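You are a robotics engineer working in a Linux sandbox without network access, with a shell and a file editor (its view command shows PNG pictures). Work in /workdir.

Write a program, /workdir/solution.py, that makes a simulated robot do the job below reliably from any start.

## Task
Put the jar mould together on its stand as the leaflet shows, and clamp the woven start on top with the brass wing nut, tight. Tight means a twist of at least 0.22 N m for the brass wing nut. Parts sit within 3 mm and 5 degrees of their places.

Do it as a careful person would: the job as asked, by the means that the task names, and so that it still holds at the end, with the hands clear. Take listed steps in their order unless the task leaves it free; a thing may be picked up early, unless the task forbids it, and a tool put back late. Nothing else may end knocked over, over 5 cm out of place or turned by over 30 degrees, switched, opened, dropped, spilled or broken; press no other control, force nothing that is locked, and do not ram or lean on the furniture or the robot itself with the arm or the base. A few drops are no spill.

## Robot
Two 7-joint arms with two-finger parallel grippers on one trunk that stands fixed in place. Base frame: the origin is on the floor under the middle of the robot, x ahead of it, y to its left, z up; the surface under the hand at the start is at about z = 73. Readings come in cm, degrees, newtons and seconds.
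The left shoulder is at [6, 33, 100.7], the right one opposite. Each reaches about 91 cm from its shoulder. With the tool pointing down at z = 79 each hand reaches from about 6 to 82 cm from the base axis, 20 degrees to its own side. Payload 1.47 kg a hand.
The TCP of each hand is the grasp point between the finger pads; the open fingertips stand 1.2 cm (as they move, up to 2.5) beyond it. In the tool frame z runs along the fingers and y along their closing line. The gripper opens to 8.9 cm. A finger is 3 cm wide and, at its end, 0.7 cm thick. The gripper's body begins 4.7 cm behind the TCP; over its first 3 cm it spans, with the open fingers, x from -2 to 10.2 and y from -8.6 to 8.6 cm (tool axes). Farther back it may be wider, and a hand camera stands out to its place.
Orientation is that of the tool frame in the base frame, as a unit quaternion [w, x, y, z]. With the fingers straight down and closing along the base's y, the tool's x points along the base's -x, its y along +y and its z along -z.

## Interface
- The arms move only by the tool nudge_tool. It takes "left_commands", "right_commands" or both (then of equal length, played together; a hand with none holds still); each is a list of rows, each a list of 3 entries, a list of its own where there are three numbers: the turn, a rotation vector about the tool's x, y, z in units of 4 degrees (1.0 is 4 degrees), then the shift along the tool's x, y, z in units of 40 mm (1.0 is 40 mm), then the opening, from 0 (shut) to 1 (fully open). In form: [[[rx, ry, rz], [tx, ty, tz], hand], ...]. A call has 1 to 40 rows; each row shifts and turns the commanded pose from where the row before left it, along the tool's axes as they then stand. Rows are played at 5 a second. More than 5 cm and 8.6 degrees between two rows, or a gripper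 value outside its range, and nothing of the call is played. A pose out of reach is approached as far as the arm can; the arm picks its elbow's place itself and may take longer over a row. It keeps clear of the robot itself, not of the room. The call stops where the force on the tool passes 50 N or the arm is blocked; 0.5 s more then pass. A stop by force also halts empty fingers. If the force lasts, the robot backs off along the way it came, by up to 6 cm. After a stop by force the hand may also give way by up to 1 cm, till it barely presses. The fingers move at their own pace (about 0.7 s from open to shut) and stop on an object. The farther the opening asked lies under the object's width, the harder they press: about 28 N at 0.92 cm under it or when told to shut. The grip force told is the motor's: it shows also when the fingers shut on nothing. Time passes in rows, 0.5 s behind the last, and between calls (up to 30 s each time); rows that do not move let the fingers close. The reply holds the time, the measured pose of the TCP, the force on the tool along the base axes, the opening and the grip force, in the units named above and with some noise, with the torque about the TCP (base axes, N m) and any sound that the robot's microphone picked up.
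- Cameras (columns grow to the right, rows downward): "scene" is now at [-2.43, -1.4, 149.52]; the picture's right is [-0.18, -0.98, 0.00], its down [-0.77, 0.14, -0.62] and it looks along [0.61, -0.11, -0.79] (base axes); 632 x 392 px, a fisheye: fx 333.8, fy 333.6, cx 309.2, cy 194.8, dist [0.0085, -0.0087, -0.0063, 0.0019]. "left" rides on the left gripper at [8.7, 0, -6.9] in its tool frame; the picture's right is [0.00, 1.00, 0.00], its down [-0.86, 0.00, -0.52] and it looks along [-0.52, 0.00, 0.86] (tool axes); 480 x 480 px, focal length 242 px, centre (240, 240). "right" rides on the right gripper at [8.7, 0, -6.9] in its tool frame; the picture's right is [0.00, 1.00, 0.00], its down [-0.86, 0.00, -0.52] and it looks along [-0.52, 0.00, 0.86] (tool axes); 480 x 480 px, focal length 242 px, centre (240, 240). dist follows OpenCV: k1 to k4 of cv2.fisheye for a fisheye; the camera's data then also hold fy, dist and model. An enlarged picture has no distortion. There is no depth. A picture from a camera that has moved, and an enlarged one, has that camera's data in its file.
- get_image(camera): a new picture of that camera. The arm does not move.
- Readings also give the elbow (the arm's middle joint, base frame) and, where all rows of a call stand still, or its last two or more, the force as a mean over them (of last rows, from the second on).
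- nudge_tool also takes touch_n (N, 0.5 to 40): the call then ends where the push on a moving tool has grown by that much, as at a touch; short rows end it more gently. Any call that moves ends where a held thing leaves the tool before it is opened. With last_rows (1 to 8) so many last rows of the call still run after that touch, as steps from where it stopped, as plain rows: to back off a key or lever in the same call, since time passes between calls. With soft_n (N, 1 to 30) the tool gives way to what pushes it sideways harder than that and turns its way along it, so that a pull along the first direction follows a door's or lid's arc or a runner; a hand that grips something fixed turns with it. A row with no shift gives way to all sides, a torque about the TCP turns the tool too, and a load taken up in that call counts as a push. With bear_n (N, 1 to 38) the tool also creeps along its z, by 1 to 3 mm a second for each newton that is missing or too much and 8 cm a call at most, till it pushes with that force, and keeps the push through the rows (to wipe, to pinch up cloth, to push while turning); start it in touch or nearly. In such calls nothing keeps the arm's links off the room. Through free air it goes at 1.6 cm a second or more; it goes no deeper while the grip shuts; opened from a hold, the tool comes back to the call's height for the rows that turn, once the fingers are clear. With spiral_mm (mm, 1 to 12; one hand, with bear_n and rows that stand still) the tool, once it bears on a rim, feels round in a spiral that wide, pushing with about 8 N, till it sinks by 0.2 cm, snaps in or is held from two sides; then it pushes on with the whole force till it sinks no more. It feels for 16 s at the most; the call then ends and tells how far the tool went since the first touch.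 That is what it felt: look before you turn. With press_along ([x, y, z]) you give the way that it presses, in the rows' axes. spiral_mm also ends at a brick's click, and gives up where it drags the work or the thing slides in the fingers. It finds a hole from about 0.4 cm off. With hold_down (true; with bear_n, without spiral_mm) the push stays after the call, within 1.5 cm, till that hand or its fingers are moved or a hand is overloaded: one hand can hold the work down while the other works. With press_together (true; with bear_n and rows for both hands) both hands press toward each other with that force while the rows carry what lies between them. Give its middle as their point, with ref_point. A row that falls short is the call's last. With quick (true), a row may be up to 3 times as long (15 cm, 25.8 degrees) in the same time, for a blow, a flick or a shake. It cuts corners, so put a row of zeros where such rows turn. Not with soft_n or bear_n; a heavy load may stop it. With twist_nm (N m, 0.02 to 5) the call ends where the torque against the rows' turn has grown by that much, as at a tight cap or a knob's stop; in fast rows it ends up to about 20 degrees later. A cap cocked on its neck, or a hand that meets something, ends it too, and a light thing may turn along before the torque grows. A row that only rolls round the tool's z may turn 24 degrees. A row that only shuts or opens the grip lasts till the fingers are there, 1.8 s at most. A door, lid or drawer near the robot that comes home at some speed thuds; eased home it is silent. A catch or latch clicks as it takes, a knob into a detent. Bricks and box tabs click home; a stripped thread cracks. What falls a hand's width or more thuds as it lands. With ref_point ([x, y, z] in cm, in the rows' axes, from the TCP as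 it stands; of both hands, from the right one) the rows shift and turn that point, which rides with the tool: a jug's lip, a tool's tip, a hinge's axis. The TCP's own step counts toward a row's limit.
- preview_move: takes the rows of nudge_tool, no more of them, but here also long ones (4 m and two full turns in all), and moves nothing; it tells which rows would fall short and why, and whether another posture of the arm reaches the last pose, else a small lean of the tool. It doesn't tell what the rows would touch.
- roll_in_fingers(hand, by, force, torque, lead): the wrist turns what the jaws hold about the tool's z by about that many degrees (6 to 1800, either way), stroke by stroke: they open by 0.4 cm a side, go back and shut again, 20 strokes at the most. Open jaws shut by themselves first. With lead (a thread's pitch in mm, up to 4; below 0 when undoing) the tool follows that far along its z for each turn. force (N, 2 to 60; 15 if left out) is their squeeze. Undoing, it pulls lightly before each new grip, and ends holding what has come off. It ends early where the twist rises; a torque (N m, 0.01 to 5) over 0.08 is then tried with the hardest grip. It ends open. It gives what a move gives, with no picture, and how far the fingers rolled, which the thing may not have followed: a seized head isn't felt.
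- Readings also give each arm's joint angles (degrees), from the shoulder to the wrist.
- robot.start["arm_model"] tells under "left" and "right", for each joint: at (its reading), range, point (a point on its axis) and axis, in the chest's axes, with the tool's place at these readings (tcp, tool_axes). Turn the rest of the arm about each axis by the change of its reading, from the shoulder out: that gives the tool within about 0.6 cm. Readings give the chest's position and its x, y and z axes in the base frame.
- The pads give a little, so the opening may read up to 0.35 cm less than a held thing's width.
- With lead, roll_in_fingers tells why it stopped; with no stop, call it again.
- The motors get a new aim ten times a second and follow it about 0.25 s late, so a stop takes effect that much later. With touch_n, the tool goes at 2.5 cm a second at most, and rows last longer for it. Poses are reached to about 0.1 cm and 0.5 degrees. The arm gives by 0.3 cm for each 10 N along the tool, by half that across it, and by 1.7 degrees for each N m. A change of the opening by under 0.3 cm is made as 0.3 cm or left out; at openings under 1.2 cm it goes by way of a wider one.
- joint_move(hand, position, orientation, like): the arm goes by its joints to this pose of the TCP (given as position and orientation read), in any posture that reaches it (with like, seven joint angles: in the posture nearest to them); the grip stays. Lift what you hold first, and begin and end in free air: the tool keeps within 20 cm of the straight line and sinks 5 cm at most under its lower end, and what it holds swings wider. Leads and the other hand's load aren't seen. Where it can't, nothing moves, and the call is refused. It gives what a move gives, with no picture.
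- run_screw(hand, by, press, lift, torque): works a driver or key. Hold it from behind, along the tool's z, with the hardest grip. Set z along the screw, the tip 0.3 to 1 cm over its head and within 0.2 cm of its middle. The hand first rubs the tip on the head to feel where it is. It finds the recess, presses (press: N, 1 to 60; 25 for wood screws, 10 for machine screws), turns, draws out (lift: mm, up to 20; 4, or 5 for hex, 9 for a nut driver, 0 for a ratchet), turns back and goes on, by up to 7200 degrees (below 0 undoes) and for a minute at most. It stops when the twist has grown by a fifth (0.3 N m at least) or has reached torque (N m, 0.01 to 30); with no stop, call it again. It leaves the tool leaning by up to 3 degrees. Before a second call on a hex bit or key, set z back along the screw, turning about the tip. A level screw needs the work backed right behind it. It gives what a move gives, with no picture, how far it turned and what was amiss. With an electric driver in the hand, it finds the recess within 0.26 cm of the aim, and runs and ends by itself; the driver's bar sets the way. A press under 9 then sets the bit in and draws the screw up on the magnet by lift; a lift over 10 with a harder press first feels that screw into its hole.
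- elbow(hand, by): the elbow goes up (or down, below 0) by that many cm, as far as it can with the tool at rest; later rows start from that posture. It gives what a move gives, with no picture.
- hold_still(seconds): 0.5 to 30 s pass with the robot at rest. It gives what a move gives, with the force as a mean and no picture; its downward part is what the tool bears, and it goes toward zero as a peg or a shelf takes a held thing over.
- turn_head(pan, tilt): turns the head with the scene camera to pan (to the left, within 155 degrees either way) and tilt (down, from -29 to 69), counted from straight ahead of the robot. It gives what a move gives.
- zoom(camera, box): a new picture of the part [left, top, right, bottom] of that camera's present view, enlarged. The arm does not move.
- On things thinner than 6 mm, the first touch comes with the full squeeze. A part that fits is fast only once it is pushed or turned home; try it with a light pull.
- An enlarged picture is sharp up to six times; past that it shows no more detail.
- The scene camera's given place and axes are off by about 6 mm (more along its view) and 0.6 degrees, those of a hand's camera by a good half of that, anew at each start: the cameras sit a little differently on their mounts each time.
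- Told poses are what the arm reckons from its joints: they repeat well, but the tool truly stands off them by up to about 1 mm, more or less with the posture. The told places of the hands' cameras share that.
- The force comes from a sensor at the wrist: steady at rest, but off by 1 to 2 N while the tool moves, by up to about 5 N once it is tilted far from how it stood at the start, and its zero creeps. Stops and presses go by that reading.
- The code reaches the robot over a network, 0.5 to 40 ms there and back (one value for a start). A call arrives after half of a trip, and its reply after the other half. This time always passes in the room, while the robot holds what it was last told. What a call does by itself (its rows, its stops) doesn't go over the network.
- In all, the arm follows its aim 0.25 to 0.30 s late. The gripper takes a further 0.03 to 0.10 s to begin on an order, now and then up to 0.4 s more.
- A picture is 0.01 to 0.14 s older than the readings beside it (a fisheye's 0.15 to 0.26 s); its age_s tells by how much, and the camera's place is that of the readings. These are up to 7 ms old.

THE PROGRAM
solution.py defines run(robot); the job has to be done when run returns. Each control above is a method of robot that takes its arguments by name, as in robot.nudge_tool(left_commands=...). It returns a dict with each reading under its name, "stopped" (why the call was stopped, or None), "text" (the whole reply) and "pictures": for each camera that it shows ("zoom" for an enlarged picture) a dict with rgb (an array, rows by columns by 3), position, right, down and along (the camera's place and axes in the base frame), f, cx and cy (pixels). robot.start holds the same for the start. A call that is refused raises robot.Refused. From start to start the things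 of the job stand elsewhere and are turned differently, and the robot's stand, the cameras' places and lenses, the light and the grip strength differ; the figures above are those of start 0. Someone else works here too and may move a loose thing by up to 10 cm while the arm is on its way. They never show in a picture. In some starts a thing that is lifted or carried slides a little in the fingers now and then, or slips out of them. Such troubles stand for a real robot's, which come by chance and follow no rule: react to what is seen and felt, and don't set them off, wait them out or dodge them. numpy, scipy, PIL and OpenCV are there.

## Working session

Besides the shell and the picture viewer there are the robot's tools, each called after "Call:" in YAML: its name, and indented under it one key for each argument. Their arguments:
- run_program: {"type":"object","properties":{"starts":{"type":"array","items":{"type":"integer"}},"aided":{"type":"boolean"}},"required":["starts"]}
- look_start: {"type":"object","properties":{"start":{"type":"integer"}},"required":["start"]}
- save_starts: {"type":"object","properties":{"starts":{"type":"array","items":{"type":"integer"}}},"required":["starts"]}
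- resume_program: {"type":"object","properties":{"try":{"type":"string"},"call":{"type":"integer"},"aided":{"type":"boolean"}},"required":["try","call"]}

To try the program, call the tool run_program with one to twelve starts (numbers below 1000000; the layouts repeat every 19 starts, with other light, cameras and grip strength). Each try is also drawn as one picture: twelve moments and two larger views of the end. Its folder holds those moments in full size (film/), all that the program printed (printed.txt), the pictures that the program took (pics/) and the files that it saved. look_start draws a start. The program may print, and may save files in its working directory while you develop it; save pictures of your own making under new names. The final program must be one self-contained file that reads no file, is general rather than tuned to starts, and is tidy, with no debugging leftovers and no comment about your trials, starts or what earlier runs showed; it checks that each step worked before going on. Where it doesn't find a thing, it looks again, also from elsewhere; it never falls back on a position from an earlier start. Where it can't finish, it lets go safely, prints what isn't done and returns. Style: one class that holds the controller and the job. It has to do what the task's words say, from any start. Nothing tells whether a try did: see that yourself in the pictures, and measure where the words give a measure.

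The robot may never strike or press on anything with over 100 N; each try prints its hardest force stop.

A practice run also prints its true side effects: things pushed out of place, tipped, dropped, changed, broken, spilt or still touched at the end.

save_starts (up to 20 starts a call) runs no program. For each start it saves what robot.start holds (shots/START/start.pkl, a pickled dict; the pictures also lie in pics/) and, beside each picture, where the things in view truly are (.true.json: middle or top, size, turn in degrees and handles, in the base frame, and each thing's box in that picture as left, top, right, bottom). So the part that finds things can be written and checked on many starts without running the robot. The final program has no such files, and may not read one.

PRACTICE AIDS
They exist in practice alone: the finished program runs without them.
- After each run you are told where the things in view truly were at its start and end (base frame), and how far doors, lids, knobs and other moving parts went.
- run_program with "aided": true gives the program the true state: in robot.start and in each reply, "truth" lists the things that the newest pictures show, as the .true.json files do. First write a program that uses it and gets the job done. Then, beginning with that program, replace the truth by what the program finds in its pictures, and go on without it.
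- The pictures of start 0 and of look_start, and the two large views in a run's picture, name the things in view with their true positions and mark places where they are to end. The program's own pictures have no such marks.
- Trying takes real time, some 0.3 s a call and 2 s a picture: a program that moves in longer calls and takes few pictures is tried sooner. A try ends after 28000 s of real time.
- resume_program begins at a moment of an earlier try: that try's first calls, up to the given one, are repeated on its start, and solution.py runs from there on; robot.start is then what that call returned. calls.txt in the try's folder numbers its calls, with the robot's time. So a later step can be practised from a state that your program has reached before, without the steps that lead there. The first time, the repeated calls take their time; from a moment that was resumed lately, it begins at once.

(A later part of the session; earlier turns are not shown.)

```bash
cd /workdir; cat src/c_arm.py; cat src/z_debug.py
```

```text
# ---------------------------------------------------------------- the arms and the room they need

SIDE = {'left': 1, 'right': -1}
SHOULDER = {hand: np.array([6, 33 * side, 100.7]) for hand, side in SIDE.items()}
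WRIST_BACK, WRIST_OFFSET, ARM_LENGTH = 24.7, 7.6, 64.9
MOST_TILT, MOST_ROLL = 92, 158
STAND_OFF = 1.5           # how far from a part the fingertips come to rest
HAND_CAMERA = frame(Y, (-0.857, 0, -0.515), (-0.515, 0, 0.857), (8.7, 0, -6.9))    # in the tool frame

CELL = 0.2
MAP_CORNER, MAP_SHAPE = np.array([0, -100]), (600, 1000)
LEEWAYS = ((0, -0.06), (0.6, 0.6), (1.2, 1.4), (2.4, 3.0))    # sideways and upward, by level

HAND_BODY = surface([box((-2.2, 3.2), (-5.2, 5.2), (-16, -4.7)), box((-5.5, -2), (-1.5, 1.5), (-12.5, -8)),
                     box((8, 11), (-1.4, 1.4), (-10, -6.4)), box((3, 8), (-.5, .5), (-12, -9)),
                     lathe((4, -22), (4, -16))], 1.8)


def tip_reach(gap):
    """How far the fingertips stand beyond the TCP; they swing forward as they shut."""
    return np.sqrt(5.5 ** 2 - (np.asarray(gap) / 2 - 0.9) ** 2) - 3.0


def finger_points(gap, width):
    """Points, in the tool frame, on the room that the fingers sweep in shutting from gap to width."""
    tip, inner, outer = tip_reach(width), width / 2 + 0.1, gap / 2
    section = [(inner, tip), ((inner + outer) / 2 + 0.35, tip), (outer + 0.7, tip),
               (inner, tip - 1.2), (outer + 1.3, tip - 1.2), (outer + 1.3, tip - 2.8),
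               (outer + 1.3, tip - 4.4)]
    knuckle, elbow = 5.5 + 0.35 * gap, -3.6 - 0.37 * gap
    linkage = [(knuckle, elbow), ((knuckle + outer + 1.3) / 2, (elbow + tip - 4.4) / 2)]
    return np.array([(x, side * y, z) for side in (-1, 1)
                     for xs, corners in ((np.linspace(-1.55, 1.55, 6), section), ((-1, 1), linkage))
                     for x in xs for y, z in corners])


def finger_things(tool, gap):
    """The fingers as things that hide others from the hand's camera."""
    things = []
    for side in (-1, 1):
        inner, outer = side * gap / 2, side * (gap / 2 + 1.4)
        bodies = [box((-1.7, 1.7), (inner, outer), (-5, tip_reach(gap) + 0.1)),
                  box((-1.3, 1.3), (inner, side * 9), (-7, -2.5)),
                  box((-2, 3.3), (0, side * 9), (-9, -4.6))]
        things.append(Record(pose=tool, kind=Record(bodies=bodies, centre=np.zeros(3), radius=5.0)))
    return things


def arm_state(hand, at, axis):
    """For tool places and directions: how many cm of reach are left, and the forearm's direction."""
    out = at - WRIST_BACK * axis - SHOULDER[hand]
    along = dot(out, axis)
    across = norm(out - along[..., None] * axis, axis=-1)
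    spare = ARM_LENGTH - np.hypot(across - WRIST_OFFSET, along)
    elbow = np.sqrt(spare.clip(0, 30))[..., None] * np.array([0, 2.8 * SIDE[hand], 3.0])
    return spare, unit(out - elbow)


def coordinates(hand, T):
    """Place, lean and roll of a tool. The roll is 0 in the middle of the last joint's range."""
    axis = T[..., :3, 2]
    _, forearm = arm_state(hand, T[..., :3, 3], axis)
    roll = -np.degrees(np.arctan2(dot(forearm, T[..., :3, 1]), dot(forearm, T[..., :3, 0])))
    lean = unit(axis[..., :2]) * np.radians(angle_between(axis, -Z))[..., None]
    return np.concatenate([T[..., :3, 3], lean, roll[..., None]], -1)


def tool_at(hand, c):
    """The tool poses with these coordinates."""
    tilt = norm(c[..., 3:5], axis=-1, keepdims=True)
    axis = np.concatenate([np.sin(tilt) * unit(c[..., 3:5]), -np.cos(tilt)], -1)
    _, forearm = arm_state(hand, c[..., :3], axis)
    sideways, roll = unit(np.cross(axis, forearm)), np.radians(c[..., 5:])
    x = np.cos(roll) * np.cross(sideways, axis) + np.sin(roll) * sideways
    return frame(x, np.cross(axis, x), axis, c[..., :3])


def distance(a, b):
    """About how far the hand's outer parts move between two sets of coordinates."""
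    change = a - b
    return norm(change[..., :3], axis=-1) + 15 * norm(change[..., 3:5], axis=-1) + 0.15 * abs(change[..., 5])


def between(a, b, step):
    return np.linspace(a, b, int(distance(a, b) / step) + 2)[1:]


def strain(hand, T, least_spare=0.8):
    """What tool poses cost the arm; infinite where it cannot take them."""
    at, axis = T[..., :3, 3], T[..., :3, 2]
    spare, forearm = arm_state(hand, at, axis)
    tilt, bend = angle_between(axis, -Z), angle_between(axis, forearm)
    roll = abs(coordinates(hand, T)[..., 5])
    cost = ((tilt / 32) ** 2 + 0.3 * (3 - spare).clip(0) + (roll - 120).clip(0) / 30
            + (45 - bend).clip(0) / 10 + (bend - 125).clip(0) / 10)
    able = ((spare > least_spare) & (spare < 47) & (tilt < MOST_TILT) & (roll < MOST_ROLL)
            & (bend > 22) & (at[..., 0] - WRIST_BACK * axis[..., 0] > 14))
    return np.where(able, cost, np.inf)


def height_maps(things, table):
    """The height of whatever stands at each place, widened and raised by each level's leeway."""
    heights = np.full(MAP_SHAPE, table, np.float32)
    for thing in things:
        for body in thing.kind.bodies:
            corners = (apply(thing.pose, body.corners)[:, :2] - MAP_CORNER) / CELL
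            low = corners.min(0).clip(0, MAP_SHAPE).astype(int)
            high = (corners.max(0) + 2).clip(0, MAP_SHAPE).astype(int)
            window = slice(low[0], high[0]), slice(low[1], high[1])
            cells = np.moveaxis(np.mgrid[window], 0, -1) * CELL + MAP_CORNER
            planes = body.planes @ inv(thing.pose)
            rise = np.where(abs(planes[:, 2]) < 1e-6, 1e-6, planes[:, 2])
            level = -(cells @ planes[:, :2].T + planes[:, 3]) / rise
            top, bottom = level[..., rise > 0].min(-1), level[..., rise < 0].max(-1)
            heights[window] = np.maximum(heights[window], np.where(top >= bottom, top, table))
    sizes = [2 * round(sideways / CELL) + 1 for sideways, _ in LEEWAYS]
    return np.array([cv2.dilate(heights, cv2.getStructuringElement(cv2.MORPH_ELLIPSE, (size, size)))
                     + upward for size, (_, upward) in zip(sizes, LEEWAYS)])


def room(maps, level, points):
    """How high points are over a level's map."""
    cells = ((points[..., :2] - MAP_CORNER) / CELL + 0.5).clip(0, np.subtract(MAP_SHAPE, 1)).astype(int)
    return points[..., 2] - maps[level, cells[..., 0], cells[..., 1]]


def least_room(maps, level, poses, points):
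    """For each of a stack of poses, the least room under a set of points that rides with it."""
    to_cells = np.diag([1 / CELL, 1 / CELL, 1, 1])[:3] @ pose((*(CELL / 2 - MAP_CORNER), 0))
    rows = np.swapaxes(to_cells @ poses, 0, 1).astype(np.float32)
    i, j, z = rows @ np.c_[points, np.ones(len(points))].T.astype(np.float32)
    cells = i.clip(0, MAP_SHAPE[0] - 1).astype(np.int32) + np.int32(MAP_SHAPE[0] * level)[..., None]
    cells = cells * MAP_SHAPE[1] + j.clip(0, MAP_SHAPE[1] - 1).astype(np.int32)
    return (z - maps.take(cells)).min(1)


def is_free(maps, level, hand, tools, points):
    """For a stack of tool poses: whether these points of fingers and load, the hand and the arm have room."""
    level = np.broadcast_to(level, len(tools))
    free = least_room(maps, level, tools, points) > 0
    left = np.flatnonzero(free)
    for chunk in np.array_split(left, len(left) // 300 + 1):
        T = tools[chunk]
        _, forearm = arm_state(hand, T[:, :3, 3], T[:, :3, 2])
        link = unit(forearm - dot(forearm, T[:, :3, 2])[:, None] * T[:, :3, 2])
        wrist = apply(T, -WRIST_BACK * Z)
        arm = np.stack([wrist - offset * link - back * forearm for offset, back in (
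            (0, 0), (4, 0), (8, 0), (8, 4), (8, 8), (8, 12), (8, 16))], 1)
        free[chunk] = ((least_room(maps, level[chunk].clip(1), T, HAND_BODY) > 0)
                       & (room(maps, 3, arm).min(1) > 4))
    return free


def waypoints(ends):
    """Coordinates that a route may pass: round each end, and scattered between the ends."""
    chance, count = np.random.default_rng(0), 700
    around = np.vstack([ring(5, z, range(0, 360, 45)) for z in (1, 5)]
                       + [z * Z for z in (2, 5, 9, 14, 20)])
    progress = chance.uniform(-0.15, 1.15, (count, 1)) + np.outer(chance.normal(0, 0.3, count),
                                                                  (0, 0, 0, 1, 1, 1))
    scatter = chance.normal(0, (9, 9, 7, 0.1, 0.1, 8), (count, 6)) * chance.uniform(0.1, 1.3, (count, 1))
    scatter[:, 2] = abs(scatter[:, 2])
    return np.vstack([end + np.c_[around, 0 * around] for end in ends]
                     + [ends[0] + progress.clip(0, 1) * (ends[1] - ends[0]) + scatter])


def route_with_leeway(maps, hand, start, goal, gap, load, wish):
    """Closely spaced tool poses from start to goal, or None.

    Away from its ends the route keeps the leeway of the level wished for. A load is carried low.
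    """
    ends, points = coordinates(hand, np.array([start, goal])), np.vstack([finger_points(gap, gap), load])
    levels = [is_free(maps, np.arange(4), hand, np.array([T] * 4), points).sum() - 1 for T in (start, goal)]

    def passable(c):
        tools, near = tool_at(hand, c), distance(c[:, None], ends)
        level = (levels + near / 4.5).min(1).clip(0, wish).astype(int)
        able = np.isfinite(strain(hand, tools, 0.4)) | (near[:, 0] < 5)
        return able & (is_free(maps, level, hand, tools, points) | (near.min(1) < 0.8))

    nodes = waypoints(ends)
    nodes = np.vstack([ends[0], nodes[passable(nodes)][:250], ends[1]])
    lengths = distance(nodes[:, None], nodes) + 3
    if len(load):
        height = least_room(maps, np.zeros(len(nodes)), tool_at(hand, nodes), load)
        lengths *= 1 + (height[:, None] + height).clip(0) / 40
    ahead, cost, came_from = 1.4 * lengths[-1], np.full(len(nodes), np.inf), {}
    cost[0], lengths[:, 0] = 0, np.inf
    for _ in range(2500):
        offers = cost[:, None] + lengths + ahead
        i, j = np.unravel_index(offers.argmin(), offers.shape)
        if np.isinf(offers[i, j]):
            break
        if all(passable(between(nodes[i], nodes[j], step)).all() for step in (3.0, 0.8)):
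            cost[j], came_from[j] = cost[i] + lengths[i, j], i
            lengths[:, j] = np.inf
        elif j < len(nodes) - 1:
            ahead[j] += 3
        lengths[i, j] = np.inf
        if np.isfinite(cost[-1]):
            legs = []
            while j:
                legs.insert(0, between(nodes[came_from[j]], nodes[j], 2.6))
                j = came_from[j]
            return tool_at(hand, np.vstack([part for leg in legs for part in (leg, leg[-1])]))
    return None


def find_route(maps, hand, start, goal, gap, load):
    """A route with ample leeway if there is one, else one with little, else None."""
    routes = (route_with_leeway(maps, hand, start, goal, gap, load, wish)
              for wish in (2 if len(load) else 3, 1))
    return next((route for route in routes if route is not None), None)


def rows_through(start, poses, opening, step, turn):
    """Rows for nudge_tool that lead from a pose through others in straight lines."""
    rows = []
    for goal in poses:
        shift, rotation = goal[:3, 3] - start[:3, 3], turn_between(start, goal)
        count = int(max(norm(shift) / step, norm(rotation) / turn)) + 1
        for k in range(count):
            axes = pose(turn=rotation * k / count)[:3, :3] @ start[:3, :3]
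            rows.append([(rotation @ axes / count / 4).tolist(), (shift @ axes / count / 4).tolist(),
                         float(opening)])
        start = goal
    return rows


# ---------------------------------------------------------------- grips

def list_grips(kind):
    """All the sound ways to hold a kind of part, as tool poses in the part's frame, with their costs."""
    cloud, found = surface(kind.bodies, 0.2), []
    asides, depths = (a.ravel() for a in np.meshgrid(np.arange(-2, 3) * 0.55, np.arange(0.07, 1.7, 0.13)))
    for family, way in enumerate(kind.pinches):
        middle, tip = way.points.mean(0), tip_reach(way.width)
        sag = kind.weight * np.cross(way.closing, cloud.mean(0) - middle)
        leans = (10, 20, 30, 45, 58, 75, 90) + (105, 120, 135, 155) * way.all_needed
        for lean in (0, *leans, *np.negative(leans)):
            approach = apply(pose(turn=lean * way.closing), -Y if way.closing[2] else -Z)
            base = frame(np.cross(way.closing, approach), way.closing, approach, middle)
            points, contacts = apply(inv(base), cloud), apply(inv(base), way.points)
            beside = points[(abs(points[:, 1]) > way.width / 2 + 0.12) & (abs(points[:, 1]) < way.gap / 2 + 1.4)]
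            for aside, depth in zip(asides, depths):
                inward = np.minimum(1.45 - abs(contacts[:, 0] - aside), depth - contacts[:, 2])
                covered = (np.min if way.all_needed else np.mean)((0.3 + 1.6 * inward).clip(0, 1))
                blocked = ((abs(beside[:, 0] - aside) < 1.62) & (beside[:, 2] < depth + 0.1)).any()
                if covered < 0.3 or blocked or points[:, 2].min() < depth - tip - 4.2:
                    continue
                tool = base @ pose((aside, 0, depth - tip))
                cost = (way.cost + 4 * (1 - covered) ** 2 + 10 * (way.all_needed and covered < 0.75)
                        + 0.15 * abs(aside) + 0.1 * abs(depth - 0.8))
                within = points[(abs(points[:, 0] - aside) < 2) & (abs(points[:, 1]) < way.gap / 2 + 1)]
                for flip in (0, 180) if kind.symmetry == 1 or middle[1] else (0,):
                    found.append((tool @ pose(turn=flip * Z), cost, way.width, way.gap,
                                  depth - within[:, 2].min(), way.squeeze, 2000 * family + 5 * lean + flip // 180,
                                  lean == 0 and abs(aside) < 0.1 and family == 0, sag))
    keys = 'tool', 'cost', 'width', 'gap', 'depth', 'squeeze', 'group', 'plain', 'sag'
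    return Record(**dict(zip(keys, map(np.array, zip(*found)))))


def twins(kind, T):
    """The poses in which a part looks the same as in this one."""
    return np.array([T @ pose(turn=a * Z) for a in np.arange(kind.symmetry) * 360 / kind.symmetry])


def grip_costs(maps, hand, grips, poses, manner):
    """What it costs to have each grip on a part in each of these poses; by grip and pose.

    The hand must be able to come and go along its axis, and to take the part along its way. The
    part's weight should not swing it round between the pads.
    """
    costs = strain(hand, poses @ grips.tool[:, None]) + (grips.sag @ poses[:, 2, :3].T / 3) ** 2
    for width, gap in np.unique(np.c_[grips.width, grips.gap], axis=0):
        fingers = finger_points(gap, width) * (1.1, 1, 1)
        rows, columns = np.nonzero(np.isfinite(costs) & (grips.width[:, None] == width))
        tools = poses[columns] @ grips.tool[rows]
        back = -tools[:, :3, 2] * (grips.depth[rows, None] + STAND_OFF)
        shifts = [manner.slack * Z + share * back for share in (0, 0.5, 1)]
        shifts += [offset_from(poses[columns], offset) for offset in manner.way]
        cost = costs[rows, columns]
        for shift in shifts:
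            left = np.flatnonzero(np.isfinite(cost))
            T = moved(tools[left], shift[left])
            cost[left] = np.where(is_free(maps, 0, hand, T, fingers),
                                  np.maximum(cost[left], strain(hand, T)), np.inf)
        for level in (0, 1):
            cost += 0.4 * (least_room(maps, level, tools, fingers) < 0)
        costs[rows, columns] = cost
    return costs


def offset_from(T, offset):
    """A step of a part's way in base axes: so far along the part's x, and so high."""
    return offset[0] * T[..., :3, 0] + offset[1] * Z


def lift_from(maps, part):
    """How far up a part has to go to be clear of what it stands in."""
    return max(2.5, 0.8 - room(maps, 0, apply(part.pose, part.kind.cloud)).min())


def best_of_groups(grips, costs):
    """Which grip of each sort is the cheapest."""
    order = np.argsort(costs)
    order = order[np.isfinite(costs[order])]
    return order[np.unique(grips.group[order], return_index=True)[1]]



FORCE = {'wide stave':1,'narrow stave':1,'core':1,'hoop':1,'woven start':1,'wing nut':1}
from collections import Counter
import time as _time, pickle as _pickle
_log = open('log.txt', 'w')
def log(*a):
    print(*a, file=_log, flush=True)
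def _draw(v, things, k=1):
    im = np.ascontiguousarray(v.rgb[..., ::-1]).copy()
    for t in things:
        for u, w in outline(t, v, [x for x in _B.things if x.pose is not t.pose], 500).pixels: im[int(round(w)), int(round(u))] = (255, 255, 0)
    return im
_make_view = make_view
def make_view(picture, *a):
    v = _make_view(picture, *a); v.rgb = picture['rgb']; return v
def _p(T):
    f = lambda v, n: ','.join('%g' % (round(x, n) + 0) for x in v)
    return '(%s) ' % f(T[:3, 3], 2) + ('yaw%.0f' % np.degrees(np.arctan2(T[1, 0], T[0, 0])) if T[2, 2] > .998 else 'z(%s) x(%s)' % (f(T[:3, 2], 2), f(T[:3, 0], 2)))
_NAMES = {'wide stave': 'wide', 'narrow stave': 'narrow', 'core': 'core', 'hoop': 'neck hoop', 'woven start': 'woven jar', 'wing nut': 'wing nut'}
class Debug(MouldBuilder):
    n = 0; calls = 0; quiet = False
    def t(self): return '[%d %.0fs]' % (self.calls, self.state['time'])
    def call(self, control, **kw):
        self.calls += 1
        r = super().call(control, **kw)
        if r.get('stopped'):
            h = 'left' if 'left_commands' in kw else 'right'
            log('     stop', self.t(), r['stopped'][11:60].replace(' hand): the force on the tool', ''), r[h + '_finger_gap'], self.held.part.pose[:3, 3].round(2) if self.held else r[h + '_position'])
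        for l in r['text'].split('\n'):
            if 'out of reach' in l: h = l.split()[0]; log('     SHORT', self.t(), h, l[l.index('('):][:90], r[h + '_position'], r[h + '_joint angles'], r[h + '_elbow'])
        if 'sound' in r['text'] or 'hear' in r['text']: log('     SOUND', self.t(), [l for l in r['text'].split('\n') if 'sound' in l or 'hear' in l])
        if r.get('truth') and r['truth'] is not getattr(self, 'truth', None):
            self.truth = r['truth']; self.seen = getattr(self, 'seen', {})
            for t in self.truth:
                if any(k in t['name'] for k in ('core', 'neck hoop', 'woven jar', 'wing nut')):
                    old = self.seen.get(t['name']); self.seen[t['name']] = t['centre']
                    if old and norm(np.subtract(old, t['centre'])) > 1 and not (self.held and _NAMES[self.held.part.kind.name] in t['name']): log('     MOVED', self.t(), t['name'], old, t['centre'], t['tilt'])
        return r
    def in_reach(self, hand, goals):
        self.calls += 1
        ok = super().in_reach(hand, goals)
        if not ok: log('     not in reach', hand, coordinates(hand, np.array(goals)).round(2).tolist())
        return ok
    def true(self, thing):
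        c = [t for t in getattr(self, 'truth', []) if _NAMES.get(thing.kind.name, '?') in t['name']]
        if not c: return ''
        t = min(c, key=lambda t: norm(t['centre'] - centre_of(thing)))
        return 'TRUE %s yaw %s tilt %s' % (t['centre'], t['yaw'], t['tilt'])
    def save(self, tag, views, things):
        self.n += 1
        cv2.imwrite('d%03d_%s.jpg' % (self.n, tag), np.hstack([cv2.resize(_draw(v, things), (480, 480)) for v in views]))
        return 'd%03d' % self.n
    def refit(self, thing, views, *a):
        b = thing.pose; q = super().refit(thing, views, *a)
        if not self.quiet:
            log('   refit', self.t(), self.save(thing.kind.name[:4], views, [thing]), 'q %.2f' % q, 'd', (centre_of(thing) - apply(b, thing.kind.centre)).round(2), turn_between(b, thing.pose).round(1), 'at', thing.pose[:3, 3].round(2), self.true(thing))
        return q
    def hand_view(self, *a):
        self.last_views = getattr(self, 'last_views', [])[-1:] + [super().hand_view(*a)]
        return self.last_views[-1]
    def inspect(self, part):
        self.quiet = True; b = part.pose; self.dump()
        try: ok = super().inspect(part)
        finally: self.quiet = False
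        log(' inspect', self.t(), part.kind.name, ok, self.save('insp', self.last_views, [part]), [round(float(quality(part, v, self.things)), 2) for v in self.last_views], getattr(self, 'explained', ''), 'from', b[:3, 3].round(0), 'to', _p(part.pose), self.true(part)); self.explained = ''
        return ok
    def explain(self, part, views):
        t = _time.process_time(); q = super().explain(part, views); self.explained = getattr(self, 'explained', '') + ' %.2f/%.0fs' % (q, _time.process_time() - t); return q
    def calibrate(self):
        views = super().calibrate()
        self.dump(); log('calibrated', self.t(), {k: e.round(2).tolist() for k, e in self.errors.items()}, 'table %.2f' % self.table, 'nudges', np.abs([v.nudge for v in views]).max(0).round(2))
        log('   ', ' | '.join('%s %s' % (t.kind.name[:4], t.pose[:3, 3].round(2).tolist()) for t in self.things), 'yaw', turn_between(np.eye(4), self.stand.pose).round(2))
        cv2.imwrite('calib.jpg', np.vstack([np.hstack([_draw(v, self.things) for v in views[3 + k::2]]) for k in (0, 1)]))
    def seeming_offset(self, hand, point):
        d = super().seeming_offset(hand, point); log('   offset', d.round(2), self.save('stand', self.last_views[-1:], [self.stand] + [p for p in self.all_of(*PARTS) if self.is_seated(p)])); return d
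    def moves(self, part, seat):
        m = super().moves(part, seat); self.last_moves = m; return m
    def pick(self, hand, part, grip):
        m = self.last_pick = [m for m in self.last_moves if m.grip is grip][0]
        log('PICK', self.t(), part.kind.name, hand, 'group', grip.group, 'depth %.2f cost %.1f' % (grip.depth, m.cost), _p(part.pose), '->', 'REST' if m.manner is PLAIN else 'seat', _p(m.goal), 'j', [round(j) for j in self.state[hand + '_joint angles'][:3]])
        super().pick(hand, part, grip); log('   held gap', self.held.gap, self.state[hand + '_grip_force'])
    def put(self, goal, manner):
        super().put(goal, manner); log('   put', self.t(), (self.held.part.pose - goal)[:3, 3].round(2), self.state[self.held.hand + '_wrist_force'])
    def twist(self, hand):
        t = super().twist(hand); log('     twist', t, self.tool(hand)[:3, 3], self.gap(hand), self.state[hand + '_wrist_force'], self.state[hand + '_joint angles'][6]); return t
    def dump(self):
        _pickle.dump(dict(things=[(t.kind.name, t.pose) for t in self.things], errors=self.errors, table=self.table, holes=self.holes, area=self.area and self.area.corners, failures=[(k.name, h, g) for k, h, g in self.failures]), open('state%d.pkl' % self.calls, 'wb'))
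    def drag(self, part):
        d = self.drags(part); log('DRAG', self.t(), part.kind.name, _p(part.pose), len(d), d and (d[0].hand, round(d[0].cost, 1), d[0].shift.round(1), _p(d[0].tool))); self.dump()
        super().drag(part)
    def grasp(self, hand, *a):
        try: super().grasp(hand, *a)
        except RuntimeError: log('     gap', self.gap(hand), self.state[hand + '_grip_force'], self.tool(hand)[:3, 3]); raise
    def set_aside(self):
        log('SET ASIDE', self.t()); super().set_aside()
    rng = None; dropped = None
    def travel(self, hand, goal):
        if FORCE and self.held and self.last_pick.manner is not PLAIN:
            if self.rng is None: self.rng = np.random.default_rng(int(abs(self.errors['left'][0]) * 1e6)); self.dropped = Counter()
            key = (self.held.part.kind.name, len(self.open_seats()))
            if self.dropped[key] < FORCE.get(key[0], 0):
                self.dropped[key] += 1; self.drop_at = self.rng.uniform(0.03, 1)
        super().travel(hand, goal)
    drop_at = None
    def play(self, hand, rows, **options):
        if self.drop_at is not None:
            k = int(self.drop_at * len(rows)); self.drop_at = None; gap = self.held.grip.gap + 1
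            rows = rows[:k] + [[r[0], r[1], min(1, gap / FULL_GAP)] for r in rows[k:k + 3]]; self.gaps[hand] = min(gap, FULL_GAP)
            super().play(hand, rows, **options); log('FORCED DROP', self.t(), k, _p(self.held.part.pose)); self.lose_hold()
        return super().play(hand, rows, **options)
    def back_off(self):
        import sys, traceback
        log('BACK OFF', self.t()); self.dump(); super().back_off()
def run(robot):
    global _B, print
    _print = print
    def print(*a, **k):
        if 'file' not in k: log('##', *a)
        _print(*a, **k)
    _B = Debug(robot); t = _time.process_time()
    _B.do_job(); log('END', _B.t(), 'cpu %.0f' % (_time.process_time() - t))
```

```bash
cd /workdir; sed -n 1,470p src/d_job.py
```

```text
# ---------------------------------------------------------------- the job

PARTS = (WIDE, NARROW, CORE, HOOP, DISC, NUT)
PLAIN = Record(way=[(0, 2.9)], slack=0.0, caught=0.9, spiral=np.inf)    # to the table or a rack
PARK = {hand: pose((24, 50 * side, 112), 90 * side * Z) @ pose(turn=180 * Y)
        for hand, side in SIDE.items()}
PARK_JOINTS = [18, -57, -30, 125.5, -25.5, 106, -96]
EXTRA_MOVE = 2.2          # what it costs to set a part down on the way and take it anew
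KIT_RADIUS = 58           # how far from the stand the kit is laid out
FAIR_FIT, GOOD_FIT, SURE_FIT = 0.45, 0.6, 0.8
# Offsets to try for a part that sticks: along the camera's view, where it is least sure, and across.
FEELING_ROUND = ((0, 0), (.2, 0), (-.2, 0), (0, .18), (0, -.18), (.4, 0), (-.4, 0), (.2, .2), (-.2, -.2))
MOST_TROUBLES = 30
TIGHT = 0.34              # N m, with a margin over what is asked


class MouldBuilder:
    """The controller and the job. A step that goes wrong raises RuntimeError."""

    def __init__(self, robot):
        self.robot, self.state = robot, robot.start
        self.errors = {camera: np.zeros(6) for camera in ('scene', *HANDS)}
        self.gaps = {hand: robot.start[hand + '_finger_gap'] for hand in HANDS}
        self.grips = {kind.name: list_grips(kind) for kind in PARTS}
        self.failures, self.pushed_at = [], []
        self.table = 73.0
        self.things, self.tiles, self.holes, self.seats = [], [], [], []
        self.stand = self.area = self.held = self.lens = None
        self.tight = False

    # ------------------------------------------------------------ moving

    def call(self, control, **arguments):
        try:
            self.state = {**self.state, **getattr(self.robot, control)(**arguments)}
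        except self.robot.Refused as refusal:
            raise RuntimeError(f'{control} was refused: {refusal}') from refusal
        if self.held:
            self.held.part.pose = self.tool(self.held.hand) @ self.held.at
        return self.state

    def tool(self, hand):
        w, x, y, z = self.state[hand + '_orientation']
        return frame(*Rotation.from_quat([x, y, z, w]).as_matrix().T, self.state[hand + '_position'])

    def gap(self, hand):
        return self.state[hand + '_finger_gap']

    def play(self, hand, rows, **options):
        """Plays rows and tells whether something stopped them."""
        for first in range(0, len(rows), 40):
            self.call('nudge_tool', **{hand + '_commands': rows[first:first + 40]}, **options)
            stopped = self.state['stopped'] or ''
            if self.held and ('left the tool' in stopped or self.gap(hand) < self.held.gap - 0.2):
                self.lose_hold()
            if stopped:
                return True
        return False

    def lose_hold(self):
        part, self.held = self.held.part, None
        self.things = self.others(part)
        raise RuntimeError(f'the {part.kind.name} slipped out of the fingers')

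    def follow(self, hand, poses, step, turn, **options):
        rows = rows_through(self.tool(hand), poses, self.gaps[hand] / FULL_GAP, step, turn)
        return self.play(hand, rows, **options)

    def feel(self, hand, shift, touch, step=0.5):
        """Shifts the tool slowly and tells whether it touched something."""
        return self.follow(hand, [moved(self.tool(hand), shift)], step, 4, touch_n=touch)

    def rest(self, hand, **options):
        self.play(hand, [[[0, 0, 0], [0, 0, 0], self.gaps[hand] / FULL_GAP]] * 3, **options)

    def bearing_down(self, hand, force):
        return {'bear_n': force, 'press_along': (-self.tool(hand)[2, :3]).tolist()}

    def set_gap(self, hand, gap):
        gap = float(np.clip(gap, 0, FULL_GAP))
        if gap != self.gaps[hand]:
            self.gaps[hand] = gap
            self.rest(hand)

    def settle(self, hand, goal):
        """A short move that brings the tool, or the origin of what it holds, exactly to its place."""
        point = self.held.at[:3, 3] if self.held else np.zeros(3)
        touched = self.follow(hand, [goal], 0.5, 2, touch_n=6)
        for _ in range(2):
            miss = (apply(goal, point) - apply(self.tool(hand), point)).round(1)
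            if miss.any() and not touched:
                touched = self.feel(hand, miss, 6)
        if touched or norm(apply(goal, point) - apply(self.tool(hand), point)) > 0.3:
            raise RuntimeError(f'the {hand} hand is kept from its place')

    def others(self, *excepted):
        return [thing for thing in self.things if all(thing is not one for one in excepted)]

    def maps(self, *excepted):
        return height_maps(self.others(*excepted), self.table)

    def in_reach(self, hand, goals):
        """Whether the arm can go through these tool poses, one after the other."""
        marks = coordinates(hand, np.array([self.tool(hand), *goals]))
        poses = tool_at(hand, np.vstack([between(a, b, 14) for a, b in zip(marks, marks[1:])]))
        rows = rows_through(self.tool(hand), poses, self.gaps[hand] / FULL_GAP, 40, 120)
        try:
            return 'every row is in reach' in self.robot.preview_move(
                **{hand + '_commands': rows[:40]})['text']
        except self.robot.Refused:
            return False

    def travel(self, hand, goal):
        """Takes the hand and its load to a tool pose, round whatever is in the way."""
        load = apply(self.held.at, self.held.part.kind.cloud) if self.held else np.zeros((0, 3))
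        maps = self.maps(self.held and self.held.part)
        route = find_route(maps, hand, self.tool(hand), goal, self.gap(hand), load)
        if route is None:
            raise RuntimeError(f'there is no free way for the {hand} hand')
        stopped = self.follow(hand, route, 3, 8)
        if stopped or norm((self.tool(hand) - goal)[:3, 3]) > 1.5:
            raise RuntimeError(f'the {hand} hand did not get through')

    def park(self, hand):
        """Takes an arm out of the way and out of the head's view."""
        if np.allclose(self.state[hand + '_joint angles'], PARK_JOINTS, atol=12):
            return
        if self.stand:
            with suppress(RuntimeError):
                self.travel(hand, PARK[hand])
        if not np.allclose(self.state[hand + '_joint angles'], PARK_JOINTS, atol=12):
            rise = 106 - self.tool(hand)[2, 3]
            if rise > 0:
                self.feel(hand, rise * Z, 10)
            x, y, z, w = Rotation.from_matrix(PARK[hand][:3, :3]).as_quat().tolist()
            self.call('joint_move', hand=hand, position=PARK[hand][:3, 3].tolist(),
                      orientation=[w, x, y, z], like=PARK_JOINTS)

    def make_room_for(self, hand):
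        """Parks the other arm, and this one as well if its shoulder has wound up towards its end."""
        self.park(HANDS[hand == 'left'])
        first, _, third = self.state[hand + '_joint angles'][:3]
        if abs(first) > 115 or abs(third) > 85:
            self.park(hand)

    # ------------------------------------------------------------ looking

    def zoom(self, camera, pixel, half, size):
        left, top = np.clip(pixel - half, 0, np.subtract(size, 2 * half)).astype(int).tolist()
        box = [left, top, left + 2 * half, top + 2 * half]
        return self.call('zoom', camera=camera, box=box)['pictures']['zoom']

    def scene_view(self, point, half=95):
        """An enlarged picture from the head's camera, so many of its pixels round a point."""
        lens, mount = self.lens, camera_pose(self.lens)
        matrix = np.array([[lens['f'], 0, lens['cx']], [0, lens['fy'], lens['cy']], [0, 0, 1]])
        pixel = cv2.fisheye.projectPoints(apply(inv(mount), point).reshape(1, 1, 3), np.zeros(3),
                                          np.zeros(3), matrix, np.array(lens['dist']))[0].ravel()
        picture = self.zoom('scene', pixel, half, lens['rgb'].shape[1::-1])
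        return make_view(picture, 'scene', mount, self.errors['scene'], [])

    def hand_view(self, hand, points, margin=1.0):
        """An enlarged picture from a hand's camera that takes in these points."""
        local = apply(inv(self.tool(hand) @ HAND_CAMERA), points)
        depth = local[:, 2:].clip(2)
        pixels, spare = 240 + 242 * local[:, :2] / depth, 242 * margin / depth
        low, high = (pixels - spare).min(0).clip(0, 480), (pixels + spare).max(0).clip(0, 480)
        picture = self.zoom(hand, (low + high) / 2, int(max(40, *(high - low) / 2)), (480, 480))
        return make_view(picture, hand, camera_pose(picture), self.errors[hand],
                         finger_things(self.tool(hand), self.gap(hand)))

    def look_at(self, hand, thing, margin=1.0):
        return self.hand_view(hand, apply(thing.pose, thing.kind.cloud), margin)

    def refit(self, thing, views, shift, turn, axes=np.eye(4)):
        """Corrects a thing's pose by about so much and tells how well the views bear it out."""
        prior, results = belief(thing, shift, turn, axes), []
        slid = match(thing.kind, [thing.pose], views[0], self.others(thing), 2 * np.max(shift))
        shares = 0.1, 0.05, 0.025, 0.012, 0.012
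        for thing.pose, first in [(prior.pose, 0), (prior.pose, 2)] + [(T, 1) for _, T in slid]:
            fit([prior], views, self.things, shares[first:])
            results.append((np.mean([quality(thing, view, self.things, 0.7) for view in views]), thing.pose))
        goodness, thing.pose = max(results, key=lambda result: result[0])
        return goodness

    def survey(self):
        """Parks the arms and pictures the table with the head's camera."""
        for hand in HANDS:
            self.park(hand)
        self.call('turn_head', pan=0, tilt=52)
        self.lens = self.call('get_image', camera='scene')['pictures']['scene']
        self.tiles = [self.scene_view((55, y, self.table + 3)) for y in (-48, -12, 24)]

    def viewpoints(self, hand, thing, away):
        """The tool poses from which a hand's camera sees a thing from so far, with their costs."""
        turns = np.array([pose(turn=azimuth * Z) @ pose(turn=(180 - tilt) * Y)
                          for azimuth in range(0, 360, 15) for tilt in (-30, -15, 0, 15, 30)])
        tools = moved(turns, centre_of(thing) - apply(turns, apply(HAND_CAMERA, away * Z)))
        costs = strain(hand, tools, 2.0)
        costs[~is_free(self.maps(), 3, hand, tools, finger_points(FULL_GAP, 0))] = np.inf
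        tools, costs = tools[np.isfinite(costs)], costs[np.isfinite(costs)]
        points = apply(thing.pose, thing.kind.skin[::8])
        seen = [in_sight(thing, points, eye, self.things).mean()
                for eye in apply(tools, HAND_CAMERA[:3, 3])]
        return tools, costs + 8 * (1 - np.array(seen))

    def go_round(self, hand, thing, away, count):
        """Takes a hand's camera to up to so many unlike viewpoints on a thing, pausing at each."""
        self.make_room_for(hand)
        tools, costs = self.viewpoints(hand, thing, away)
        unlike = np.full(len(tools), 100.0)
        for _ in range(3 * count):
            if not count or not np.isfinite(costs).any():
                return
            way = distance(coordinates(hand, tools), coordinates(hand, self.tool(hand)))
            best = np.argmin(0.5 * costs + way / 40 - unlike / 25)
            costs[best] = np.inf
            if self.in_reach(hand, [tools[best]]):
                self.travel(hand, tools[best])
                unlike = np.minimum(unlike, angle_between(tools[:, :3, 0], tools[best, :3, 0])
                                    + angle_between(tools[:, :3, 2], tools[best, :3, 2]))
                count -= 1
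                yield

    # ------------------------------------------------------------ finding things

    def search(self, kind, views, poses, others, floor=None, places=None, within=None):
        """Likely poses of a kind, on a floor or on whatever is there, by quality; the best first."""
        height = np.mean([apply(T, kind.centre)[2] for T in poses])
        maps, found = height_maps(others, self.table), []
        for view in views:
            points = places or [
                ray_point(view, spot, floor + height) if floor else landing(view, spot, maps, height)
                for spot in coloured_spots(kind, view, others, self.area, 7)]
            here = [np.append(point[:2], floor or max(point[2] - height, self.table))
                    for point in points if most_central(views, point) is view]
            found += sightings(kind, view, others, here, poses, within or 0.5 * kind.radius + 2.5)
        return sorted(found, key=lambda f: -f[0])

    def add(self, kind, T):
        self.things.append(Record(kind=kind, pose=T))
        return self.things[-1]

    def all_of(self, *kinds):
        return [thing for thing in self.things if any(thing.kind is kind for kind in kinds)]

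    def find_laid_out(self, kind, places=None, within=None, views=None):
        """Finds a thing that stands as the kit is laid out; None if there is none."""
        found = self.search(kind, views or self.tiles, resting_poses(kind, [Z], 15), self.things,
                            self.table + kind.foot, places, within)
        return self.add(kind, found[0][1]) if found and found[0][0] > FAIR_FIT else None

    def find_kit(self):
        """Finds the stand, the racks with their staves and what else is in plain view."""
        self.things, self.stand = [], None
        places, bare = bare_table(self.tiles, self.table)
        if bare.sum() < 500:
            raise RuntimeError('the table is not in view')
        self.area = whole_table = solid(np.vstack([places[bare] - Z, places[bare] + Z]))
        stand = self.find_laid_out(STAND)
        if not stand:
            raise RuntimeError('the stand is not in view')
        near = places[bare & (norm(places - centre_of(stand), axis=-1) < KIT_RADIUS)]
        self.area = solid(np.vstack([near - Z, near + Z]))
        racks = []
        for kind in (NARROW, WIDE):
            staves = [centre_of(stave) for _ in range(3) if (stave := self.find_laid_out(kind))]
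            racks.append(staves and self.find_laid_out(RACK, [np.mean(staves, 0)], 17 - 5 * len(staves)))
        if not all(racks):
            raise RuntimeError('the racks are not in view')
        leftward = centre_of(racks[1]) - centre_of(racks[0])
        stand.pose = max(twins(STAND, stand.pose), key=lambda T: T[:3, 1] @ leftward)
        behind = apply(stand.pose, (25, 0, 10))
        self.find_laid_out(LEAFLET, [behind], 20, [self.scene_view(behind, 190)])
        self.stand = stand
        self.find_laid_out(CORE)
        self.find_laid_out(HOOP)
        if disc := self.find_laid_out(DISC):
            self.find_laid_out(BOARD, [centre_of(disc)], 6)
        self.area = whole_table

    def feel_table(self, hand):
        """Measures the table's height with the shut fingertips."""
        maps = self.maps()
        tools = np.array([pose(spot + (tip_reach(0) + 1.5) * Z, roll * Z) @ pose(turn=180 * Y)
                          for spot in self.free_spots(4, maps) for roll in range(0, 360, 30)])
        costs = strain(hand, tools, 2.0) + distance(coordinates(hand, tools),
                                                    coordinates(hand, self.tool(hand))) / 40
        costs += 9 * ~is_free(maps, 1, hand, tools, finger_points(0, 0))
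        self.set_gap(hand, 0)
        self.travel(hand, tools[costs.argmin()])
        if not self.feel(hand, -3 * Z, 2.5, 0.2):
            raise RuntimeError('the table is not felt where it is seen')
        self.table = self.tool(hand)[2, 3] - tip_reach(0)
        self.feel(hand, 1.5 * Z, 10)

    def calibrate(self):
        """Corrects all cameras and all poses together, from several looks at the same things."""
        views, leaflets = list(self.tiles), self.all_of(LEAFLET)
        known = self.others(*leaflets)
        for hand in HANDS:
            self.set_gap(hand, FULL_GAP)
            for _ in self.go_round(hand, self.stand, 33, 4):
                wide, close = (self.look_at(hand, self.stand, margin) for margin in (99, 1))
                line_up(wide, known)
                fixed = [belief(thing, 0.001, 0.001) for thing in known]
                fit(fixed, [wide], self.things, (0.2, 0.1, 0.05), wobble=2)
                close.nudge += wide.nudge
                views += [wide, close]
        cameras = {view.camera for view in views}
        self.level(known)
        fit([belief(thing, (3, 3, 0.3), (0.2, 0.2, 5)) for thing in known], views, self.things,
            (0.1, 0.07, 0.05, 0.025), 0.06, cameras)
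        if min(quality(self.stand, view, self.things) for view in views[-1:len(self.tiles):-2]) < 0.4:
            raise RuntimeError('the looks at the stand do not agree')
        self.table = self.stand.pose[2, 3] - STAND.foot
        self.feel_table(hand)
        self.level(known)
        fit([belief(thing, (1, 1, 0.005), (0.1, 0.1, 5)) for thing in known], views, self.things,
            (0.05, 0.025, 0.012, 0.012), 0.06, cameras)
        self.level(leaflets)
        fit([belief(leaflet, (3, 3, 0.01), (0.01, 0.01, 10)) for leaflet in leaflets], views, self.things,
            (0.2, 0.2, 0.1, 0.05, 0.025))
        self.holes = [stave.pose[:3, 3] for stave in self.all_of(WIDE, NARROW)]
        for disc in self.all_of(DISC):
            self.add(PEG, pose(disc.pose[:3, 3]))
        return views

    def level(self, things):
        """Sets things upright at the heights at which the kit is laid out."""
        for thing in things:
            T = turned(thing.pose, turn_between(np.eye(4), with_up(thing.pose[:3, 2])), centre_of(thing))
            thing.pose = moved(T, (self.table + thing.kind.foot - T[2, 3]) * Z)

    def rate(self, part, views, maps):
        """Fits a part's pose to the views; 0 if it cannot lie so, else how well the best two agree."""
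        fit([belief(part, 1, 10)], views, self.things, (0.15, 0.1, 0.05, 0.025, 0.012))
        cloud = apply(part.pose, part.kind.cloud)
        if (cloud[:, 2].min() < self.table - 1 or clashes(part, self.others(part))
                or room(maps, 0, cloud).min() > 2):
            return 0.0
        return np.mean(sorted(quality(part, view, self.things) for view in views)[-2:])

    def explain(self, part, views):
        """Tries ever more unusual poses until one suits the views; tells how well the best does."""
        kind, others, maps, centre = part.kind, self.others(part), self.maps(part), centre_of(part)
        pairs = [(views[-1], views[-2]), (views[-2], views[-1])]
        ranking = [(self.rate(part, views, maps), part.pose)]
        for stage in range(4):
            for view, other_view in pairs if ranking[0][0] < 0.92 else ():
                if stage:
                    guesses = [guess for _, T in ranking[:4 - stage]
                               for guess in match(kind, tipped(kind, T), view, others, 1.5)[:2]]
                else:
                    poses = resting_poses(kind, kind.rests, 15)
                    guesses = self.search(kind, [view], poses, others, places=[centre])[:4]
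                    guesses += [guess for guess in self.search(kind, [view], poses, others)
                                if norm(apply(guess[1], kind.centre) - centre) < 2 * kind.radius + 4][:2]
                for _, T in guesses:
                    for part.pose in (T, in_depth(kind, T, view, other_view, others)):
                        ranking.append((self.rate(part, views, maps), part.pose))
                ranking.sort(key=lambda entry: -entry[0])
            if not 0.3 < ranking[0][0] < SURE_FIT:
                break
        goodness, part.pose = ranking[0]
        return goodness

    def inspect(self, part):
        """Looks at a part from several sides and works out how it lies; forgets it if it is not there."""
        hand = min(HANDS, key=lambda hand: norm(SHOULDER[hand] - centre_of(part)))
        self.set_gap(hand, FULL_GAP)
        views, goodness = [], 0
        for _ in self.go_round(hand, part, 2 * part.kind.radius + 18, 4):
            views.append(self.hand_view(hand, centre_of(part)[None], part.kind.radius + 4))
            if len(views) > 1:
                goodness = self.explain(part, views)
                if not 0.3 < goodness < SURE_FIT:
                    break
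        if goodness < GOOD_FIT:
            self.things = self.others(part)
        elif self.ground(part):
            self.refit(part, views, (0.3, 0.3, 0.01), (0.2, 0.2, 3))
        return goodness >= GOOD_FIT

    def ground(self, part):
        """Sets a part's pose down on what it stands on, and level if it nearly is; tells if it could."""
        T, axis = part.pose, part.pose[:3, 2] * np.sign(part.pose[2, 2])
        if angle_between(axis, Z) < 7:
            T = turned(T, turn_between(np.eye(4), with_up(axis)), centre_of(part))
        height = room(self.maps(part), 0, apply(T, part.kind.corners)).min() + LEEWAYS[0][1]
        if abs(height) < 0.45:
            part.pose = moved(T, -height * Z)
        return abs(height) < 0.45

    def outlooks(self):
        """Sets of views that between them cover the table: the head's first, then the hands'."""
        yield self.tiles
        yield [self.scene_view((x, y, self.table)) for x, y in (
            (30, -40), (30, 10), (55, 60), (55, -80))]
        for x, y in ((0, 0), (15, 22), (15, -22), (-14, 22), (-14, -22), (5, 45), (5, -45)):
            spot = Record(kind=DISC, pose=moved(self.stand.pose, (x, y, -2)))
            hand = min(HANDS, key=lambda hand: norm(SHOULDER[hand] - centre_of(spot)))
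            self.set_gap(hand, FULL_GAP)
            for _ in self.go_round(hand, spot, 32, 2):
                yield [self.look_at(hand, spot, 99)]

    def locate(self, kind):
        """Finds a part that may lie anywhere and any way up."""
        poses = resting_poses(kind, kind.rests, 15)
        for views in self.outlooks():
            tried = []
            for goodness, T in self.search(kind, views, poses, self.things):
                centre = apply(T, kind.centre)
                least = 0.3 if norm(centre - centre_of(self.stand)) < KIT_RADIUS else GOOD_FIT
                if goodness > least and len(tried) < 2 and all(norm(centre - c) > 4 for c in tried):
                    tried.append(centre)
                    part = self.add(kind, T)
                    if self.inspect(part):
                        return part
        raise RuntimeError(f'the {kind.name} is nowhere to be seen')

    def find_missing(self):
        """Looks for the parts whose places are not known, so that no route runs into them."""
        for kind in PARTS:
            with suppress(RuntimeError):
                for _ in range(sum(seat.kind is kind for seat in self.seats) - len(self.all_of(kind))):
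                    self.locate(kind)

    def check_parts(self, parts, views):
        """Inspects those of the parts that should be in plain view and are not seen where they were."""
        for part in parts:
            others, qualities = self.others(part), []
            for view in views:
                if outline(part, view, others, 100).share > 0.35:
                    trial = Record(kind=part.kind, pose=part.pose)
                    fit([belief(trial, 0.1, 1)], [view], others, (0.025, 0.012))
                    qualities.append(quality(trial, view, others, 0.3))
            if max(qualities, default=1) < 0.5:
                self.inspect(part)

    def check_mould(self):
        """Looks from two sides whether the seated parts are still in their places."""
        seated = [part for part in self.all_of(*PARTS) if self.is_seated(part)]
        hand = min(HANDS, key=lambda hand: norm(self.tool(hand)[:3, 3] - centre_of(self.stand)))
        if seated:
            self.set_gap(hand, FULL_GAP)
            self.check_parts(seated, [self.look_at(hand, self.stand)
                                      for _ in self.go_round(hand, self.stand, 30, 2)])

    def take_stock(self):
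        self.survey()
        self.check_parts(self.all_of(*PARTS), self.tiles)

    # ------------------------------------------------------------ planning

    def lay_out_seats(self):
        """The parts' places on the stand, in the leaflet's order."""
        places = [(kind, pose(SOCKET_RADIUS * heading(angle), angle * Z))
                  for kind, angles in ((WIDE, (270, 30, 150)), (NARROW, (90, 330, 210)))
                  for angle in angles]
        places += [(kind, pose(z * Z)) for kind, z in (
            (CORE, 0), (HOOP, 10), (DISC, 11.75), (NUT, 12.95))]
        self.seats = [Record(kind=kind, pose=self.stand.pose @ T) for kind, T in places]

    def sits(self, part, seat):
        off = (part.pose - seat.pose)[:3, 3]
        if part.kind is NUT:
            return norm(off[:2]) < 0.5 and -1.5 < off[2] < 0.4 and part.pose[2, 2] > 0.99
        axes = (2, 0) if part.kind.symmetry == 1 else (2,)
```

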